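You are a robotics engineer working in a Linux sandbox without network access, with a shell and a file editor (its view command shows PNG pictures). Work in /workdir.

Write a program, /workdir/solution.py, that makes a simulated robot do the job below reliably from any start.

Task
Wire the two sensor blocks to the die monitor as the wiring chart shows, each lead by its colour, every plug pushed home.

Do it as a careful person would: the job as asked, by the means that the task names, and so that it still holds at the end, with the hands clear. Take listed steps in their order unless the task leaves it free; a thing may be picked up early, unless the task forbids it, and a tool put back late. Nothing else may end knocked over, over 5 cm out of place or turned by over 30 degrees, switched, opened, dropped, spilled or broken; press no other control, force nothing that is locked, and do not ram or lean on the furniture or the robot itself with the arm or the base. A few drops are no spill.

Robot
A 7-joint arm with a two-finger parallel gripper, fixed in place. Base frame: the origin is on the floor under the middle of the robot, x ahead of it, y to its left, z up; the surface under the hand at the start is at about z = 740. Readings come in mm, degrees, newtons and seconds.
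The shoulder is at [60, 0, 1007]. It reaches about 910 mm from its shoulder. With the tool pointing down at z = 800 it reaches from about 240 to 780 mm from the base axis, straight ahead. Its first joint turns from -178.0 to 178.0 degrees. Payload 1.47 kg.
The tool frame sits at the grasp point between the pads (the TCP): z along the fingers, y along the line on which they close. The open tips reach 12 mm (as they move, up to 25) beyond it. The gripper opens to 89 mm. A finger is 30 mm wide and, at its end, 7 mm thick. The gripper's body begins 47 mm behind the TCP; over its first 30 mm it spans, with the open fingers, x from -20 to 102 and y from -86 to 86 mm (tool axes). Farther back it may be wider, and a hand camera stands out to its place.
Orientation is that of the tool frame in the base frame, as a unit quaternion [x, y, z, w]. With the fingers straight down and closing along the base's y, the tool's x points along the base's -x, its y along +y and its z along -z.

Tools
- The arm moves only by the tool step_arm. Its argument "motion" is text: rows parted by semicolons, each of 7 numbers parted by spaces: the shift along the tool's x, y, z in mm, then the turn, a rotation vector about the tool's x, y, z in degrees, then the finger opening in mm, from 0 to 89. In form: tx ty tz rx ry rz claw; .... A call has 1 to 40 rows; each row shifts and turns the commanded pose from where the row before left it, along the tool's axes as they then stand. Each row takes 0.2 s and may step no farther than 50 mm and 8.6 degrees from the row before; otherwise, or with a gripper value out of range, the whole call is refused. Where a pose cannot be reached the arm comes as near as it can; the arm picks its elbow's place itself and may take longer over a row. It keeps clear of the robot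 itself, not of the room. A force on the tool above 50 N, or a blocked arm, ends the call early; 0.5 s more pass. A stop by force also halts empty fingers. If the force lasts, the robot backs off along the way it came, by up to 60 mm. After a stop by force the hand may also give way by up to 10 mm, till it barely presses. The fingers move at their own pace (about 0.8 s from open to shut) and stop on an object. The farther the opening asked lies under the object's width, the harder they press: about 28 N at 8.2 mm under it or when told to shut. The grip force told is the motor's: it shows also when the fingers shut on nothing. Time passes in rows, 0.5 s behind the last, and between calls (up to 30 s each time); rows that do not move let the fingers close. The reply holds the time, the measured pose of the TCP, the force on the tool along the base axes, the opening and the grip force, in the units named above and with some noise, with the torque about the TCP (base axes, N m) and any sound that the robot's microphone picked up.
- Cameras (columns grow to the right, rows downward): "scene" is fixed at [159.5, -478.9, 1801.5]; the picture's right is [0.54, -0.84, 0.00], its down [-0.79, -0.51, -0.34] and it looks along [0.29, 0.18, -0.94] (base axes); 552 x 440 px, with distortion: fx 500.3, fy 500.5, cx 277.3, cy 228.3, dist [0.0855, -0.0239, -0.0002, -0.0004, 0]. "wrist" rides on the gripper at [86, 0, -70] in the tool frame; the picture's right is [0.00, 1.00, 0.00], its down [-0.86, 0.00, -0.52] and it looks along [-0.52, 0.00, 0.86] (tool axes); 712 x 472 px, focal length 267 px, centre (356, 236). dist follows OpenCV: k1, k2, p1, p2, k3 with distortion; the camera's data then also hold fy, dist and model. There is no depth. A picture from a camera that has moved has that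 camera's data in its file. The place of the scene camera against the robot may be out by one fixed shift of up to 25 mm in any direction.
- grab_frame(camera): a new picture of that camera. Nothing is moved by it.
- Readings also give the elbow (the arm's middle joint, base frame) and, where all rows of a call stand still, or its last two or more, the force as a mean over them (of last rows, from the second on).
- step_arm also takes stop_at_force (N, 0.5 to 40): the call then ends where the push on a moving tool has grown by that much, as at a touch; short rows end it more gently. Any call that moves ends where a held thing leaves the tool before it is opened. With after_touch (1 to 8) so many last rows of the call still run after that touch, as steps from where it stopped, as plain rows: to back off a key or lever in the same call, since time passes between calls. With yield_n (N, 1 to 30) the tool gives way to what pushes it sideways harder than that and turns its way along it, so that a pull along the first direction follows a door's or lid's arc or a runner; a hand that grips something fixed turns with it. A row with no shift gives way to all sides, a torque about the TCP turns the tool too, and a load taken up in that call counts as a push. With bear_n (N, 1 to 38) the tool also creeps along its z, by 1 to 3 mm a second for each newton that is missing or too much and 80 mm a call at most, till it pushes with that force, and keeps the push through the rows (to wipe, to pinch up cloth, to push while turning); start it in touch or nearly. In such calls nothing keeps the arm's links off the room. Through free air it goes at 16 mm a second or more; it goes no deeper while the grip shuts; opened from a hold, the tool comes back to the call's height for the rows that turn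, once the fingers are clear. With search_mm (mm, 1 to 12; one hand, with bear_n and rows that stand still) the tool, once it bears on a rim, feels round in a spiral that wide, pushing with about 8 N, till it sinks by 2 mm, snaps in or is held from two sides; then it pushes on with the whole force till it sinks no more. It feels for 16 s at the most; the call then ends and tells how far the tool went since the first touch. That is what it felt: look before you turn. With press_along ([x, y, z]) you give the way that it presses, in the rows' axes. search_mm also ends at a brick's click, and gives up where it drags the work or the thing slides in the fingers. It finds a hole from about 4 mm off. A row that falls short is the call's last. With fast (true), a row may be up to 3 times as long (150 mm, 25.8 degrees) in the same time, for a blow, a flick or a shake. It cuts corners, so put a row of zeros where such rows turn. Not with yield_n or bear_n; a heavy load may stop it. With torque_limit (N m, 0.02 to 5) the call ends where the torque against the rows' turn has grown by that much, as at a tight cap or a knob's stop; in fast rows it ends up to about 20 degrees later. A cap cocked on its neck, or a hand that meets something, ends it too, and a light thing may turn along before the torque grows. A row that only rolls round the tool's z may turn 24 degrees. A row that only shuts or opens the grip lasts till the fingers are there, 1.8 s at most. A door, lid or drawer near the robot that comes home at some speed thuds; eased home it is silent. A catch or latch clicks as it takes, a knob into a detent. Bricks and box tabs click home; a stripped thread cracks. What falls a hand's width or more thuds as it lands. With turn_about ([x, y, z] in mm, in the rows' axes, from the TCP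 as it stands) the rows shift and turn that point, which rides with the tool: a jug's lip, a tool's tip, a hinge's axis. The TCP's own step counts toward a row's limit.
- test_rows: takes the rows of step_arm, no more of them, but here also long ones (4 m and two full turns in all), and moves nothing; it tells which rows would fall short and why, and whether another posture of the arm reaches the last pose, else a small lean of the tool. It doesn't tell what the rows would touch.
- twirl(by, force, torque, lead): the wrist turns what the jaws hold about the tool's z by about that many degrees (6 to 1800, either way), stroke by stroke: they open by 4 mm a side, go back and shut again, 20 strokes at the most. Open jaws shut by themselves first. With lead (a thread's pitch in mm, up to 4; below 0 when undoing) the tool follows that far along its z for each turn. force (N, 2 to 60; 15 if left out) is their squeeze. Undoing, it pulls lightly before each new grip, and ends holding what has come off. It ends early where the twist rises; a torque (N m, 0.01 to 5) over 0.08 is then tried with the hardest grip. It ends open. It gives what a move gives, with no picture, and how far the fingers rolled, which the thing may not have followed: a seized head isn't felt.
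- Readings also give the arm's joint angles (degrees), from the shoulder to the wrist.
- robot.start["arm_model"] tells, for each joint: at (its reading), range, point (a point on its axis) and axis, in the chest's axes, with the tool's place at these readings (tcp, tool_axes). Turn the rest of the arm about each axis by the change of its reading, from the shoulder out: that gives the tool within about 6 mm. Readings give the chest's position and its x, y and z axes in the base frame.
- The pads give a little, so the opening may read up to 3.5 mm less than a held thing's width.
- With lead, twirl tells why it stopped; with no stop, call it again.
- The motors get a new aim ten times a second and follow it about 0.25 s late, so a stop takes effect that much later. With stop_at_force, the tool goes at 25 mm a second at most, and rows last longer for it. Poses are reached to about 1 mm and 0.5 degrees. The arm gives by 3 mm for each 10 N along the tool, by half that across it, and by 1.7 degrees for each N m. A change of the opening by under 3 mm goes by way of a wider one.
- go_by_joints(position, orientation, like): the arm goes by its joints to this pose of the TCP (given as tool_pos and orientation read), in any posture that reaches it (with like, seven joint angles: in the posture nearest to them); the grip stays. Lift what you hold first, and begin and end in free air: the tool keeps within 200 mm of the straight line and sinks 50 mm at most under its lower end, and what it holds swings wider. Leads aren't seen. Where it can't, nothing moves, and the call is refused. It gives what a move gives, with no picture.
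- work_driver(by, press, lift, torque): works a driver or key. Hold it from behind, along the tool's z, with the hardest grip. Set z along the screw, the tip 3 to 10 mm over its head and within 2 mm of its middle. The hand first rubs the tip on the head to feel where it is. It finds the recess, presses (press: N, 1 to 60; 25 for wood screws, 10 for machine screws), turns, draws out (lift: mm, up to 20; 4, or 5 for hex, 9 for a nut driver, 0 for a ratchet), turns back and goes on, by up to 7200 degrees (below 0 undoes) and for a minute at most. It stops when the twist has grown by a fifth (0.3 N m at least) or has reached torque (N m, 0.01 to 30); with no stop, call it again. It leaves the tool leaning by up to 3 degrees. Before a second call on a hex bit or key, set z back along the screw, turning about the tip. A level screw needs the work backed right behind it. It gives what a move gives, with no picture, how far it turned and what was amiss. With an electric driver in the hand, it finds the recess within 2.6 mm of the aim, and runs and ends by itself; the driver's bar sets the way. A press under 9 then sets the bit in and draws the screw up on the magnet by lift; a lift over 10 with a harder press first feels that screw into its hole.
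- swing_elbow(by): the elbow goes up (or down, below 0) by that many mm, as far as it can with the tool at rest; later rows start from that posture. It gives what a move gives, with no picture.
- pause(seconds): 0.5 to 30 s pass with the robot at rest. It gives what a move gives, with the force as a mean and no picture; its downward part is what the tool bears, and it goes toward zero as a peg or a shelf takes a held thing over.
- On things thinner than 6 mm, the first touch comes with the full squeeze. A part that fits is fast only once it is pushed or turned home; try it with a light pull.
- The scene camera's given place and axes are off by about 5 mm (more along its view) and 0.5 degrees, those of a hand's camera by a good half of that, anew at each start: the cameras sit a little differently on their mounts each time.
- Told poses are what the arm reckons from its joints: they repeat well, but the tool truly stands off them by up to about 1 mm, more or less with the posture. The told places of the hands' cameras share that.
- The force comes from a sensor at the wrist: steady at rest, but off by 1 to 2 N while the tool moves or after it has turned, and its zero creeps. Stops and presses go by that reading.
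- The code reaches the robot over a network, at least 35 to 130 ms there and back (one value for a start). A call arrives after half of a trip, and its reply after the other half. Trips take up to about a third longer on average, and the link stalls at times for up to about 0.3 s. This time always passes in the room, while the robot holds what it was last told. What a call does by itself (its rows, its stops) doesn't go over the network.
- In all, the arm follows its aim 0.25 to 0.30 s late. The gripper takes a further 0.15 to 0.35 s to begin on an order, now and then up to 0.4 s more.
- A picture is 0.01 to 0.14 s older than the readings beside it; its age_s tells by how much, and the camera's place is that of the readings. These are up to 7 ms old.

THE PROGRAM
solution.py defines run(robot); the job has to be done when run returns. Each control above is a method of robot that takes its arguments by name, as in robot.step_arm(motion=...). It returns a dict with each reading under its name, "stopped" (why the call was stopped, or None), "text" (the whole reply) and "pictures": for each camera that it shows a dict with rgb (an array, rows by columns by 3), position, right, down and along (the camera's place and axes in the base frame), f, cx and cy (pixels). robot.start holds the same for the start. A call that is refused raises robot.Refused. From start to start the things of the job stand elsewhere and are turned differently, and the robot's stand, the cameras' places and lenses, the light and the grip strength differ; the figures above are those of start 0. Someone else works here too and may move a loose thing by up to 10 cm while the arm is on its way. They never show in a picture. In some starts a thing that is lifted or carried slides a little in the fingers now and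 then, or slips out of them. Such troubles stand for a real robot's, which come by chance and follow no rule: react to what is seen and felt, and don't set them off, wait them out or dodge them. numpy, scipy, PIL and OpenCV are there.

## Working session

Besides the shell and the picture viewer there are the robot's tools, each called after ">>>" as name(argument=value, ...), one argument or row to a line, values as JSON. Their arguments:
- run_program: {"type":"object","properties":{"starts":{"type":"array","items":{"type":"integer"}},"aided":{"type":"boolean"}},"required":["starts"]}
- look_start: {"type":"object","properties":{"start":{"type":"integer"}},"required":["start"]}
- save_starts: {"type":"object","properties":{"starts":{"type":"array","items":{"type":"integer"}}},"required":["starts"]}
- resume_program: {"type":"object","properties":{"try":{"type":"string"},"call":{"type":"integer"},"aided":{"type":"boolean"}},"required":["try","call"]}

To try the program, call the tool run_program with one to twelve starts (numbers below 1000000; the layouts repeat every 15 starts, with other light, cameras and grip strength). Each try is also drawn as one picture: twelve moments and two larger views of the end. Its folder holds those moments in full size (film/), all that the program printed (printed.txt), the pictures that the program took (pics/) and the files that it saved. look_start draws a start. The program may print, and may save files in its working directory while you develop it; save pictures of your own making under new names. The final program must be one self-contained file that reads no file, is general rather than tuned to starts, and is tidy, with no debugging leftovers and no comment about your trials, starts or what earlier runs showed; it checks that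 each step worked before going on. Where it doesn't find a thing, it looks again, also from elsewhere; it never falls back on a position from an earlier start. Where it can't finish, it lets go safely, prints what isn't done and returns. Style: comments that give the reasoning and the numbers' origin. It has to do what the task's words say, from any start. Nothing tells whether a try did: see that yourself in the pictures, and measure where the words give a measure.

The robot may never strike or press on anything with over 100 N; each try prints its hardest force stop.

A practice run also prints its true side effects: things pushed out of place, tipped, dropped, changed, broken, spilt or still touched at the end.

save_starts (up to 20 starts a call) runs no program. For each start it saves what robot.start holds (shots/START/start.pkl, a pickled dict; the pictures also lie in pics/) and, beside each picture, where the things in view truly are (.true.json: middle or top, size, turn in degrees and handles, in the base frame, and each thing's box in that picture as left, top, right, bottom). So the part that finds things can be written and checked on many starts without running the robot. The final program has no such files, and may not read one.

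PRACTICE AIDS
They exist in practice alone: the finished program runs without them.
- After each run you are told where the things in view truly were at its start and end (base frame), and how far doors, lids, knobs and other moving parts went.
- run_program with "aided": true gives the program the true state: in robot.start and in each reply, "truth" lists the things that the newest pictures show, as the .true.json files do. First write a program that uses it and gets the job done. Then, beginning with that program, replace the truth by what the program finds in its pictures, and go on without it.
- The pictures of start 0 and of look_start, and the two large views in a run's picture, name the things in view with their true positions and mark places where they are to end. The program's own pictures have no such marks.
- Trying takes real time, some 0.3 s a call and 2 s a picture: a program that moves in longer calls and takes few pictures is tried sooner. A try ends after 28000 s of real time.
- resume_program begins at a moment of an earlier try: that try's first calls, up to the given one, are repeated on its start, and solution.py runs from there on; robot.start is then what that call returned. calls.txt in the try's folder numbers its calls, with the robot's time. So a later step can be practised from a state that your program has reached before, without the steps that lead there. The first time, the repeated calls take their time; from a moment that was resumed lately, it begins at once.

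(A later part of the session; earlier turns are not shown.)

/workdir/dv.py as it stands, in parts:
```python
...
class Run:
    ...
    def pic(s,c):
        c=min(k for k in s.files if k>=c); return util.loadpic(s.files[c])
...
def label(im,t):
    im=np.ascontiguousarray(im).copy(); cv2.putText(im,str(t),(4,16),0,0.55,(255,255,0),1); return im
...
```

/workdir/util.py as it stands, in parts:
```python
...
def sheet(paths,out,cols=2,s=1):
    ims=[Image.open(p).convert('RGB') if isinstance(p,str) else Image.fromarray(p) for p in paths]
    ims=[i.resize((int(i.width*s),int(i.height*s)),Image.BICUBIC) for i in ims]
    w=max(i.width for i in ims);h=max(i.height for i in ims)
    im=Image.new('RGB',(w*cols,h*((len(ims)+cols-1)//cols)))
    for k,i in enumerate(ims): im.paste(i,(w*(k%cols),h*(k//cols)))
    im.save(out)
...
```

View /workdir/v/s.png

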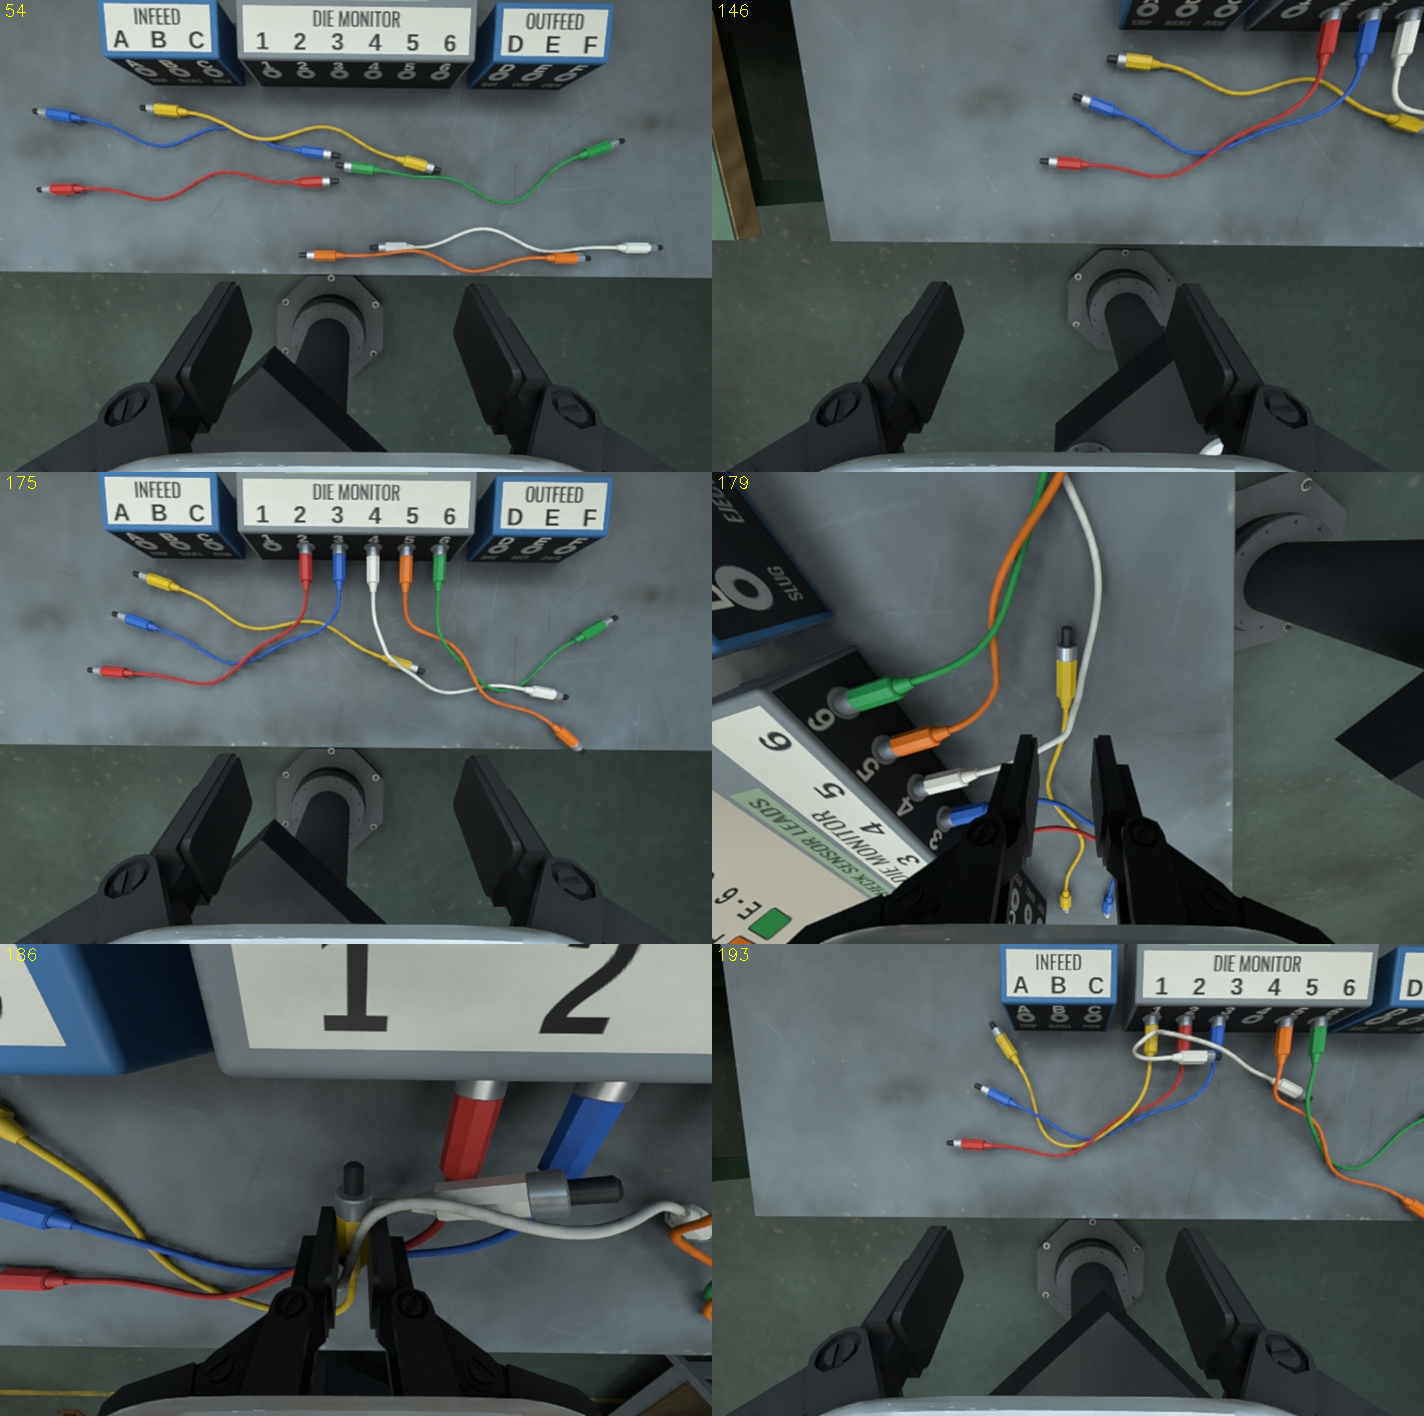

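```bash
cd /workdir && for s in 23 27 31 32; do echo "#### $s"; grep -v -e joints -e ' option' runs/013_start$s/notes.txt | cut -c1-170 | awk '/==/{if(buf ~ /TROUBLE|set down|tug|felt|snag|extra/) printf "%s", buf; buf=""} {buf=buf $0 "\n"} END{printf "%s", buf}'; done
```

```text
#### 23
 55 == plug 3 blue
 58 close (blue [-78.7 78.1 7.50] -98.9 0.80) (5.73 [-75.9 95.8 27.0 -98.9 0.00 0.00] 24)
 62 width 14.0 short 2.58 22.2
 62 hold [17.3 0.00 22.0 0.21]
 65 held 14.0 [17.3 0.00 22.0 0.21] [20.8 0.29 22.3 -0.72] [3.50 0.29 -0.32]
 68 pushed [18.3 -0.07 -4.50 0.11 -2.32 0.09] [-0.42 -0.14 0.50] None 14.0
 72 extra {'the tool went since the first touch': [4.5, 3.4, -2.9]}
 72 felt [2.04 -0.61 -3.29] stopped in row 3: it sank and bears again, or is held from two sides; the commanded pose is now the measured one
 75 pushed [14.8 0.00 -4.10 0.00 -2.00 -0.04] [-0.07 0.07 0.40] None 14.0
 78 pushed [16.1 0.64 -4.30 0.09 -1.47 -0.26] [-2.55 -0.42 1.30] None 14.0
 81 pushed [12.4 -0.14 -7.90 0.05 -2.00 -0.04] [-0.92 0.35 0.20] None 14.0
 84 pushed [19.8 -0.28 -8.30 0.17 -1.86 0.01] [-1.91 -0.21 1.60] None 14.0
 87 pushed [18.1 0.71 -7.60 0.45 -1.86 0.07] [-2.97 0.85 0.00] None 14.0
 92 set down [-118.7 58.1 7.50] [0.81 -1.26 11.5 0.02 -0.15 -0.10] 14.0
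 92 TROUBLE 3 the plug did not snap in
242 == plug D white
245 close (white [-189.4 -271.8 7.50] -92.0 0.95) (4.79 [-190.1 -291.7 27.0 -92.0 0.00 0.00] 24)
249 width 14.8 short 0.43 21.6
249 hold [-19.7 0.00 19.6 0.32]
254 set down [-149.4 -251.8 7.50] [-0.74 0.44 15.2 0.25 0.15 0.08] 14.8
259 == plug D white
262 close (white [-141.1 -249.5 7.50] -64.6 0.96) (5.32 [-132.5 -267.6 27.0 -64.6 0.00 0.00] 24)
266 width 15.2 short 0.77 21.6
266 hold [-19.6 0.00 19.9 0.07]
271 set down [-101.1 -249.5 7.50] [0.65 -1.00 1.00 0.14 -0.21 0.09] 14.8
277 == plug F orange
280 close (orange [-133.2 -233.0 7.50] -65.0 0.98) (6.33 [-137.5 -224.0 27.0 -65.0 0.00 0.00] 24)
284 width 14.8 short 5.43 22.2
284 hold [9.88 0.00 24.6 -0.07]
289 set down [-173.2 -223.0 7.50] [0.03 0.35 -0.59 0.11 0.13 -0.09] 14.8
313 == plug F orange
316 close (orange [-171.6 -224.2 7.50] -63.1 0.96) (0.59 [-171.6 -224.2 27.0 -63.1 0.00 0.00] 24)
320 width 14.4 short 0.76 21.4
320 hold [0.28 0.00 20.2 -0.21]
323 held 14.4 [0.28 0.00 20.2 -0.21] [0.61 0.25 20.6 -0.14] [0.33 0.25 0.43]
326 pushed [17.7 -0.14 -0.90 -0.00 -0.38 0.28] [-0.71 -0.14 -0.70] snap 14.4
333 gaps ((D 0.38) (E 0.46) (F -0.05))
337 gaps ((1 0.15) (2 0.57) (3 0.45) (4 0.35) (5 0.26) (6 0.24))
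341 gaps ((A 0.15) (B 0.29) (C 0.36))
#### 27
110 == plug 3 blue
113 close (blue [-99.2 108.4 7.50] -108.6 0.76) (4.38 [-98.9 113.6 27.6 -108.6 0.00 4.00] 24)
116 width 24 short 8.48 0.30
116 TROUBLE 3 no grip: the fingers stood 8 mm short and 24 mm apart
121 == plug 3 blue
124 close (blue [-98.7 105.7 7.50] -106.0 0.72) (6.37 [-101.1 102.3 27.6 -106.0 0.00 4.00] 24)
126 width 24 short 11.5 0.00
126 TROUBLE 3 no grip: the fingers stood 11 mm short and 24 mm apart
131 == plug 3 blue
134 close (blue [-98.7 104.7 7.50] -103.9 0.73) (7.55 [-103.5 85.3 27.0 -103.9 0.00 0.00] 24)
136 width 24 short 14.5 1.00
136 TROUBLE 3 no grip: the fingers stood 15 mm short and 24 mm apart
141 == plug 3 blue
144 close (blue [-98.9 106.0 7.50] -106.9 0.70) (9.33 [-97.3 116.0 27.6 -106.9 0.00 4.00] 24)
148 width 0.00 short 6.89 21.8
148 TROUBLE 3 no grip: the fingers stood 7 mm short and 0 mm apart
153 == plug 3 blue
156 close (blue [-94.7 107.9 7.50] -105.2 0.70) (9.93 [-91.1 127.1 29.8 -105.2 10.0 4.00] 24)
160 width 2.80 short 5.79 3.40
160 TROUBLE 3 no grip: the fingers stood 6 mm short and 3 mm apart
274 == plug 3 blue
277 close (blue [-101.1 33.3 7.50] -46.8 0.96) (0.16 [-102.1 32.4 27.6 -46.8 0.00 4.00] 24)
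281 width 14.0 short 0.66 27.5
281 hold [-0.11 0.00 20.4 0.17]
284 held 14.0 [-0.11 0.00 20.4 0.17] [0.52 -0.68 21.8 -0.54] [0.62 -0.68 1.00]
287 pushed [17.3 -0.33 -0.80 -0.15 -0.36 0.03] [-1.34 0.63 -1.00] snap 14.0
294 gaps ((D -0.32) (E -0.30) (F -0.39))
298 gaps ((1 1.04) (2 0.75) (3 0.04) (4 0.35) (5 0.17) (6 0.38))
302 gaps ((A 0.19) (B 0.43) (C 0.33))
308 width 14.0 short 1.01 28.2
309 pushed [0.71 0.28 -0.20 -0.10 -0.45 -0.19] [-3.25 -1.98 0.90] None 14.0
316 gaps ((D -0.27) (E -0.25) (F -0.40))
320 gaps ((1 0.23) (2 0.57) (3 -0.18) (4 0.16) (5 -0.03) (6 0.16))
324 gaps ((A 0.19) (B 0.30) (C 0.32))
#### 31
 18 == plug 2 red
 21 close (red [-27.0 135.1 7.50] -88.4 0.93) (6.09 [-35.1 134.9 30.0 -88.4 0.00 20.0] 24)
 25 width 14.9 short 0.64 27.9
 25 hold [-0.29 0.00 23.6 -0.28]
 31 set down [-117.0 135.1 7.50] [0.36 -0.60 0.40 -0.10 0.15 -0.06] 14.9
180 == plug B blue
183 close (blue [-95.7 182.5 7.50] 43.8 0.96) (0.64 [-97.7 184.6 28.1 43.8 0.00 -8.00] 24)
187 width 12.7 short 3.73 27.6
187 hold [-1.35 0.00 26.0 0.10]
192 set down [-135.7 192.5 7.50] [1.34 -0.48 0.74 -0.00 0.14 -0.24] 0.00
197 == plug B blue
200 close (blue [-106.5 183.9 7.50] 48.6 0.96) (0.67 [-104.9 187.9 27.6 48.6 0.00 -4.00] 24)
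204 width 14.9 short 3.12 28.0
204 hold [-5.68 0.00 24.0 0.34]
209 set down [-176.5 163.9 7.50] [14.0 -0.77 33.8 0.09 1.87 -2.02] 14.9
211 snag [-158.8 167.5 79.2] stopped in row 5: the force on the tool changed by as much as was asked; the commanded pose now lies on the row's line, as far along as the t
216 == plug B blue
219 close (blue [-123.7 168.5 7.50] 36.4 0.76) (4.59 [-120.5 170.9 27.0 36.4 0.00 0.00] 24)
223 width 3.10 short 2.89 28.3
223 TROUBLE B no grip: the fingers stood 3 mm short and 3 mm apart
225 snag [-116.1 172.0 40.0] stopped in row 2: the force on the tool changed by as much as was asked; the commanded pose now lies on the row's line, as far along as the t
230 == plug B blue
233 close (blue [-116.1 184.3 7.50] 39.1 0.94) (2.52 [-113.9 187.9 27.6 39.1 0.00 -4.00] 24)
237 width 16.4 short 1.88 27.6
237 hold [-6.23 0.00 22.4 0.30]
240 held 16.4 [-6.23 0.00 22.4 0.30] [-3.79 0.39 20.7 -4.05] [2.35 0.39 -4.49]
243 pushed [22.0 0.04 -0.60 -0.11 0.30 0.12] [-0.92 -0.49 0.20] None 0.00
245 TROUBLE B the plug slipped out of the fingers
250 == plug B blue
253 close (blue [-54.7 217.6 7.50] 19.7 0.91) (3.28 [-64.9 212.3 29.7 19.7 10.0 4.00] 20)
257 width 14.3 short 0.43 28.0
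257 hold [7.45 0.00 24.0 10.3]
262 set down [-134.7 207.6 7.50] [0.74 -0.52 0.45 0.21 0.47 -0.19] 14.3
323 == plug B blue
326 close (blue [-84.7 216.3 7.50] 14.9 0.92) (1.07 [-86.0 215.9 29.2 14.9 10.0 0.00] 24)
330 width 13.9 short 1.43 27.8
330 hold [-2.85 0.00 22.6 9.72]
333 held 13.9 [-2.85 0.00 22.6 9.72] [-0.04 1.06 23.2 9.67] [2.81 1.06 0.60]
336 pushed [18.7 -0.52 0.20 -0.00 -0.51 -0.04] [-0.64 -0.21 -0.50] snap 13.9
343 gaps ((D 0.27) (E 0.40) (F -0.06))
347 gaps ((1 2.16) (2 0.19) (3 0.15) (4 0.31) (5 -0.00) (6 0.14))
351 gaps ((A 1.15) (B 0.18) (C 1.76))
357 width 14.3 short 0.75 27.9
358 pushed [2.62 0.21 -0.30 -0.00 -0.56 -0.14] [-0.21 0.50 0.00] None 14.3
367 width 13.9 short 0.24 28.2
368 pushed [1.98 -0.14 -0.10 0.00 -0.81 -0.16] [-0.63 1.49 0.00] None 13.9
375 gaps ((D 0.06) (E 0.19) (F -0.28))
379 gaps ((1 0.25) (2 0.23) (3 0.24) (4 0.39) (5 0.04) (6 0.24))
383 gaps ((A 1.18) (B 0.10) (C -0.13))
389 width 14.3 short 0.59 27.4
390 pushed [1.34 -0.21 -0.30 -0.04 -0.53 0.22] [-0.35 2.62 -0.20] None 14.3
397 gaps ((D 0.34) (E 0.42) (F -0.05))
401 gaps ((1 0.35) (2 0.35) (3 0.33) (4 0.48) (5 0.13) (6 0.27))
405 gaps ((A 0.84) (B 0.47) (C 0.27))
#### 32
110 == plug 6 green
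113 close (green [-94.5 29.8 7.50] -75.6 0.53) (2.01 [-96.5 22.4 27.8 -73.5 0.00 8.00] 20)
117 width 14.1 short 2.11 24.3
117 hold [-3.73 0.00 19.7 0.02]
120 held 14.1 [-3.73 0.00 19.7 0.02] None False
124 set down [-134.9 7.01 7.50] [-0.07 -0.63 0.21 -0.22 -0.16 0.08] 14.1
124 TROUBLE 6 the plug is not seen straight in the fingers
204 == plug F orange
207 close (orange [-209.2 -308.3 7.50] -106.4 0.97) (0.00 [-209.2 -308.3 27.0 -106.4 0.00 0.00] 24)
211 width 14.7 short 1.08 23.8
211 hold [-0.26 0.00 19.6 -0.20]
214 held 14.7 [-0.26 0.00 19.6 -0.20] [-1.34 1.14 21.3 -3.99] [-1.17 1.14 -0.77]
217 pushed [15.9 -0.25 -1.90 -0.15 -0.57 0.11] [-3.04 0.08 0.30] snap 14.7
226 tug D [-113.5 -298.7 7.50] [-122.0 -250.0 2.40] [-138.5 -171.7 2.40] (5.99 [-123.5 -245.2 25.0 -72.0 0.00 0.00] 24)
232 width 6.10 short 4.38 24.3
233 tugged [-139.8 -166.3 40.5] None 6.40
257 == plug D white
260 close (white [-143.6 -267.6 7.50] -77.1 0.96) (0.00 [-143.6 -267.6 27.0 -77.1 0.00 0.00] 24)
264 width 14.7 short 0.74 23.8
264 hold [0.26 0.00 20.0 -0.10]
267 held 14.7 [0.26 0.00 20.0 -0.10] [-0.64 0.80 20.2 0.11] [-0.90 0.80 0.33]
270 pushed [18.2 -0.68 -0.10 0.15 0.11 -0.04] [-0.50 -0.78 -0.60] snap 14.7
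277 gaps ((D 0.32) (E 0.32) (F 0.55))
281 gaps ((1 0.67) (2 0.33) (3 1.04) (4 0.41) (5 0.26) (6 0.54))
285 gaps ((A 0.03) (B 0.24) (C 0.11))
```

```bash
cd /workdir && cat > odd.sh <<'EOF'
#!/bin/bash
# blocks with anything unusual
for d in "$@"; do echo "#### $d"; grep -v -e joints -e ' option' $d/notes.txt | cut -c1-170 | awk '/==|gaps| tug /{if(buf ~ /TROUBLE|set down|tug|felt|snag|extra|aside/) printf "%s", buf; buf=""} {buf=buf $0 "\n"} END{if(buf ~ /TROUBLE|set down|tug|felt|snag|extra|aside|pushed/) printf "%s", buf}'; done
EOF
chmod +x odd.sh; ./odd.sh runs/013_start{21,22,25,26,29,30,33}; grep -h gaps runs/013_start*/notes.txt | grep -v '()' | cut -c5-120 | head -50
```

```text
#### runs/013_start21
#### runs/013_start22
#### runs/013_start25
#### runs/013_start26
#### runs/013_start29
 18 == plug 3 blue
 21 close (blue [-47.5 68.3 7.50] -99.4 0.96) (0.48 [-48.9 68.6 27.6 -99.4 0.00 4.00] 24)
 25 width 13.5 short 4.58 27.2
 25 hold [0.77 0.00 24.7 0.01]
 31 set down [-97.5 8.34 7.50] [-0.19 -0.11 0.34 0.01 -0.22 0.15] 13.5
#### runs/013_start30
 18 == plug 3 blue
 21 close (blue [-28.4 88.6 7.50] -85.8 0.89) (6.01 [-36.5 88.0 30.0 -85.8 0.00 20.0] 24)
 25 width 14.1 short 0.64 28.1
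 25 hold [0.16 0.00 23.7 0.09]
 31 set down [-98.4 88.6 7.50] [-0.57 0.96 0.10 -0.04 -0.00 0.08] 14.1
#### runs/013_start33
 18 == plug 5 orange
 21 close (orange [-28.3 -84.6 7.50] 90.7 0.90) (6.01 [-36.4 -84.7 30.0 90.7 0.00 -20.0] 24)
 25 width 14.3 short 0.83 27.7
 25 hold [0.46 0.00 24.3 0.08]
 31 set down [-98.3 -84.6 7.50] [0.70 -0.12 0.40 -0.31 -0.16 -0.40] 14.3
gaps ((D 0.38) (E 0.46) (F 0.16))
gaps ((1 -0.38) (2 -0.27) (3 -0.18) (4 -0.07) (5 -0.21) (6 0.23))
gaps ((A -0.82) (B -0.56) (C -0.45))
gaps ((D 0.04) (E 0.04) (F -0.04))
gaps ((1 0.17) (2 0.29) (3 0.21) (4 0.31) (5 0.19) (6 0.28))
gaps ((A -0.25) (B -0.33) (C -0.37))
gaps ((D 0.38) (E 0.46) (F -0.05))
gaps ((1 0.15) (2 0.57) (3 0.45) (4 0.35) (5 0.26) (6 0.24))
gaps ((A 0.15) (B 0.29) (C 0.36))
gaps ((D -0.13) (E -0.13) (F -0.35))
gaps ((1 -0.39) (2 -0.20) (3 -0.19) (4 -0.06) (5 -0.18) (6 0.13))
gaps ((A -0.33) (B 0.18) (C -0.05))
gaps ((D -0.21) (E -0.33) (F -0.42))
gaps ((1 0.02) (2 -0.11) (3 -0.05) (4 0.16) (5 0.03) (6 0.48))
gaps ((A 0.06) (B 0.36) (C 0.35))
gaps ((D -0.32) (E -0.30) (F -0.39))
gaps ((1 1.04) (2 0.75) (3 0.04) (4 0.35) (5 0.17) (6 0.38))
gaps ((A 0.19) (B 0.43) (C 0.33))
gaps ((D -0.27) (E -0.25) (F -0.40))
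gaps ((1 0.23) (2 0.57) (3 -0.18) (4 0.16) (5 -0.03) (6 0.16))
gaps ((A 0.19) (B 0.30) (C 0.32))
gaps ((E 0.74) (F 0.45))
gaps ((1 -0.02) (2 0.19) (3 0.50) (5 0.53) (6 0.58))
gaps ((1 0.31) (2 0.31) (3 0.60) (5 0.59) (6 0.72))
gaps ((1 0.27) (2 0.54) (3 0.71) (5 0.59) (6 0.70))
gaps ((A -0.38) (B -0.24) (C -0.43))
gaps ((E 0.54) (F 0.23))
gaps ((1 0.04) (2 0.27) (3 0.54) (5 0.52) (6 0.63))
gaps ((A -0.37) (B -0.32) (C -0.39))
gaps ((E 0.56) (F 0.25))
gaps ((1 0.17) (2 0.39) (3 0.67) (5 0.60) (6 0.76))
gaps ((A -0.29) (B -0.19) (C -0.27))
gaps ((E 0.71) (F 0.30))
gaps ((1 -0.09) (2 0.11) (3 0.36) (5 0.34) (6 0.48))
gaps ((A -0.25) (B -0.12) (C -0.29))
gaps ((E 0.52) (F 0.17))
gaps ((1 -0.23) (2 -0.03) (3 0.36) (5 0.35) (6 0.40))
gaps ((A -0.01) (B 0.10) (C 0.01))
gaps ((D 0.14) (E 0.06) (F -0.27))
gaps ((1 0.09) (2 0.06) (3 0.14) (4 0.28) (5 -0.03) (6 -0.05))
gaps ((A 0.25) (B 0.35) (C 0.10))
gaps ((D 0.81) (E 0.77) (F 0.31))
gaps ((1 -0.13) (2 0.32) (3 -0.02) (4 0.01) (5 -0.22) (6 0.05))
gaps ((A -0.22) (B -0.20) (C 0.32))
gaps ((D 0.27) (E 0.40) (F -0.06))
gaps ((1 2.16) (2 0.19) (3 0.15) (4 0.31) (5 -0.00) (6 0.14))
gaps ((A 1.15) (B 0.18) (C 1.76))
gaps ((D 0.06) (E 0.19) (F -0.28))
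gaps ((1 0.25) (2 0.23) (3 0.24) (4 0.39) (5 0.04) (6 0.24))
gaps ((A 1.18) (B 0.10) (C -0.13))
```

```bash
cd /workdir && cat > mv.py <<'EOF'
# python mv.py RUN:CALL ... -> v/s.png
import sys
from dv import *
ims=[]
for a in sys.argv[1:]:
    n,c=a.split(':'); r=Run(n if '_' in n else n)
    ims.append(label(r.pic(int(c))['rgb'][:360],a))
util.sheet(ims,'v/s.png',cols=2)
EOF
python mv.py 013_start27:17 013_start27:109 013_start27:113 013_start27:273 013_start31:17 013_start31:179 013_start31:183 013_start31:215
```

```text
(no output)
```

View /workdir/v/s.png

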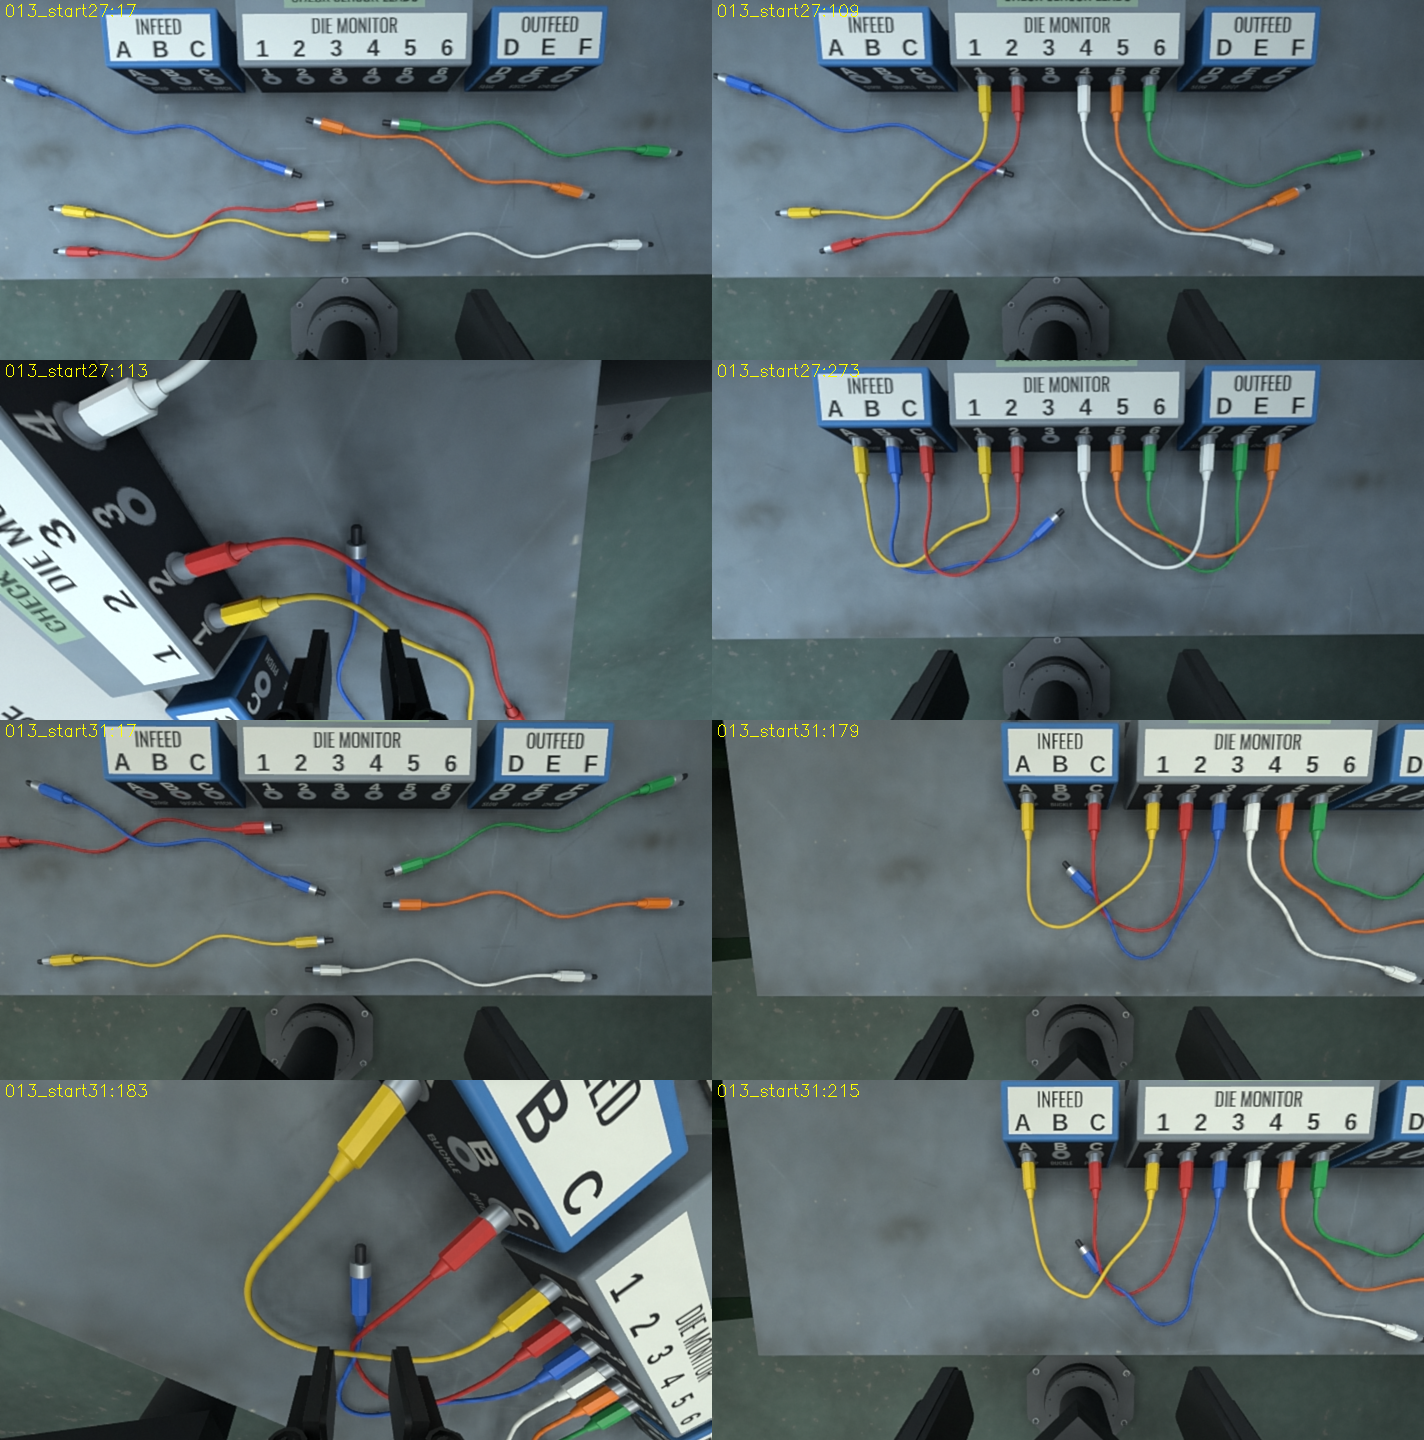

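```bash
cd /workdir && python - <<'EOF'
import glob,re,numpy as np
rows=[]
for f in sorted(glob.glob('runs/01[13]_start*/notes.txt')):
    L=[l for l in open(f) if 'joints' not in l and 'option' not in l and 'extra' not in l]
    for i,l in enumerate(L):
        if ' held ' in l and i+1<len(L) and 'pushed' in L[i+1]:
            n=[float(x) for x in re.findall(r'-?\d+\.?\d*',l)]
            rows.append((f[5:16],n[1],*n[2:6],*n[6:10],'snap' in L[i+1]))
R=np.array([r[1:] for r in rows],float)
print(len(R),'first push ok',R[:,-1].mean())
print('width hist',np.histogram(R[R[:,-1]==1,0],np.arange(12.5,17.6,.5))[0])
for r in rows:
    if not r[-1] or abs(r[2])>5 or r[4]>22.3 or r[1]>15.3 or r[1]<13.4 or abs(r[9]-r[5])>3: print(r)
EOF
```

```text
Traceback (most recent call last):
  File "<stdin>", line 9, in <module>
ValueError: setting an array element with a sequence. The requested array has an inhomogeneous shape after 1 dimensions. The detected shape was (275,) + inhomogeneous part.
```

```bash
cd /workdir && cat > st2.py <<'EOF'
import glob,re,sys,numpy as np
rows=[]
for f in sorted(sum((glob.glob(f'runs/{a}*/notes.txt') for a in sys.argv[1:]),[])):
    L=[l for l in open(f) if 'joints' not in l and 'option' not in l and 'extra' not in l]
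    for i,l in enumerate(L):
        if ' held ' in l and i+1<len(L) and 'pushed' in L[i+1]:
            n=[float(x) for x in re.findall(r'-?\d+\.?\d*',l)]
            if len(n)>=10: rows.append((f[5:16],int(n[0]),n[1],*n[2:6],*n[6:10],'snap' in L[i+1]))
R=np.array([r[2:] for r in rows],float)
print(len(R),'first push ok',R[:,-1].mean())
print('width hist',np.histogram(R[R[:,-1]==1,0],np.arange(12.5,17.6,.5))[0])
for r in rows:
    if not r[-1] or abs(r[3])>5 or r[5]>22.3 or r[2]>15.3 or r[2]<13.4 or abs(r[10]-r[6])>3 or abs(r[7]-r[3])>3: print(r)
EOF
python st2.py 011 013
```

```text
269 first push ok 0.9739776951672863
width hist [  0   0  33  99 123   7   0   0   0   0]
('011_start12', 29, 14.0, 0.35, 0.0, 23.1, -0.1, 0.92, 1.02, 22.7, 3.0, True)
('011_start13', 29, 14.4, 0.28, 0.0, 20.4, 0.28, 0.24, 0.32, 17.3, 5.1, True)
('011_start13', 399, 14.4, 17.8, 0.0, 22.2, 0.19, 16.2, 0.49, 22.4, -0.54, True)
('011_start13', 461, 14.8, 0.53, 0.0, 21.5, -0.11, 4.69, -0.1, 22.2, 4.12, False)
('011_start13', 488, 14.4, -4.34, 0.0, 20.9, 0.33, -6.74, 0.15, 23.6, -0.52, False)
('011_start13', 530, 13.7, 0.81, 0.0, 20.7, 0.22, -1.52, 0.32, 20.9, 3.41, False)
('011_start13', 572, 14.8, 0.22, 0.0, 20.7, -0.23, -1.64, 0.3, 19.4, 4.39, False)
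('011_start14', 46, 13.9, -0.1, 0.0, 22.6, -0.06, 0.86, 1.26, 22.6, -0.1, True)
('011_start15', 29, 14.4, 0.72, 0.0, 23.4, -0.06, 1.3, 0.1, 23.9, -0.25, True)
('011_start15', 200, 14.1, 5.06, 0.0, 23.5, 0.21, 2.9, 0.17, 23.0, 1.51, True)
('011_start16', 139, 14.8, -3.04, 0.0, 19.8, -0.09, -4.36, 2.22, 18.4, 5.87, False)
('011_start16', 203, 14.8, -2.39, 0.0, 22.7, 0.47, -1.21, 1.82, 21.9, -9.67, True)
('011_start17', 69, 14.7, 0.02, 0.0, 19.7, 0.37, -3.86, 2.22, 20.9, -0.57, True)
('011_start17', 126, 14.4, 10.4, 0.0, 19.8, 0.2, 11.0, 1.85, 19.7, 0.54, True)
('011_start17', 145, 14.1, -0.16, 0.0, 19.9, 0.0, 1.51, 1.63, 21.3, -4.73, True)
('011_start20', 29, 14.5, -0.45, 0.0, 19.6, 0.33, -2.29, -0.35, 18.5, 4.78, True)
('011_start20', 48, 14.0, 0.37, 0.0, 23.1, -0.12, -1.58, -0.65, 23.2, 1.28, True)
('011_start20', 67, 14.0, 0.64, 0.0, 19.4, -0.2, -0.76, -0.29, 19.4, 2.94, True)
('011_start20', 105, 14.0, -0.44, 0.0, 19.5, 0.05, -1.8, 0.12, 19.3, 4.1, True)
('011_start20', 124, 14.8, -0.04, 0.0, 19.4, -0.05, -3.72, -0.53, 19.3, 3.6, True)
('011_start20', 143, 14.5, 0.3, 0.0, 19.9, 0.2, -1.9, -0.18, 19.9, 3.83, True)
('011_start24', 141, 14.9, -0.39, 0.0, 19.2, -0.32, -3.75, -0.93, 20.8, -3.27, True)
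('013_start21', 31, 14.4, -0.98, 0.0, 22.7, 0.17, 0.15, 0.17, 22.2, 2.33, True)
('013_start23', 65, 14.0, 17.3, 0.0, 22.0, 0.21, 20.8, 0.29, 22.3, -0.72, False)
('013_start23', 161, 14.0, 10.2, 0.0, 19.5, 0.13, 11.1, 0.32, 19.9, -0.14, True)
('013_start25', 156, 14.0, 9.61, 0.0, 20.8, 0.08, 10.9, 0.96, 21.0, -0.82, True)
('013_start25', 210, 14.3, -2.43, 0.0, 22.7, 10.1, -3.38, 0.79, 22.7, 9.53, True)
('013_start26', 65, 14.0, -0.37, 0.0, 19.0, -0.26, 1.84, 0.99, 20.3, -4.35, True)
('013_start27', 29, 14.7, -0.6, 0.0, 23.4, -0.37, -0.28, -0.44, 24.0, -1.91, True)
('013_start27', 194, 14.0, 3.28, 0.0, 23.2, 9.87, 2.21, -1.3, 24.5, 8.43, True)
('013_start29', 47, 13.9, -0.02, 0.0, 22.4, 0.15, 1.66, 0.66, 23.0, -0.77, True)
('013_start30', 119, 14.7, 0.04, 0.0, 18.8, 0.0, -3.12, -0.27, 19.8, 0.72, True)
('013_start30', 155, 14.7, 0.16, 0.0, 19.3, -0.33, -2.01, -0.03, 19.6, 2.74, True)
('013_start30', 209, 14.5, -5.76, 0.0, 20.8, 9.93, -6.23, -0.12, 21.4, 8.96, True)
('013_start31', 240, 16.4, -6.23, 0.0, 22.4, 0.3, -3.79, 0.39, 20.7, -4.05, False)
('013_start31', 297, 14.3, 5.53, 0.0, 21.2, -0.39, 5.53, 1.4, 21.5, -0.23, True)
('013_start31', 333, 13.9, -2.85, 0.0, 22.6, 9.72, -0.04, 1.06, 23.2, 9.67, True)
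('013_start32', 29, 14.7, -3.59, 0.0, 23.1, -0.44, -3.63, 0.71, 24.4, -2.5, True)
('013_start32', 214, 14.7, -0.26, 0.0, 19.6, -0.2, -1.34, 1.14, 21.3, -3.99, True)
('013_start33', 120, 15.0, 0.76, 0.0, 19.6, 0.14, -1.66, -0.57, 21.1, -8.81, True)
('013_start33', 138, 15.0, 0.47, 0.0, 22.5, -0.3, -6.49, -0.85, 23.9, 2.02, True)
```

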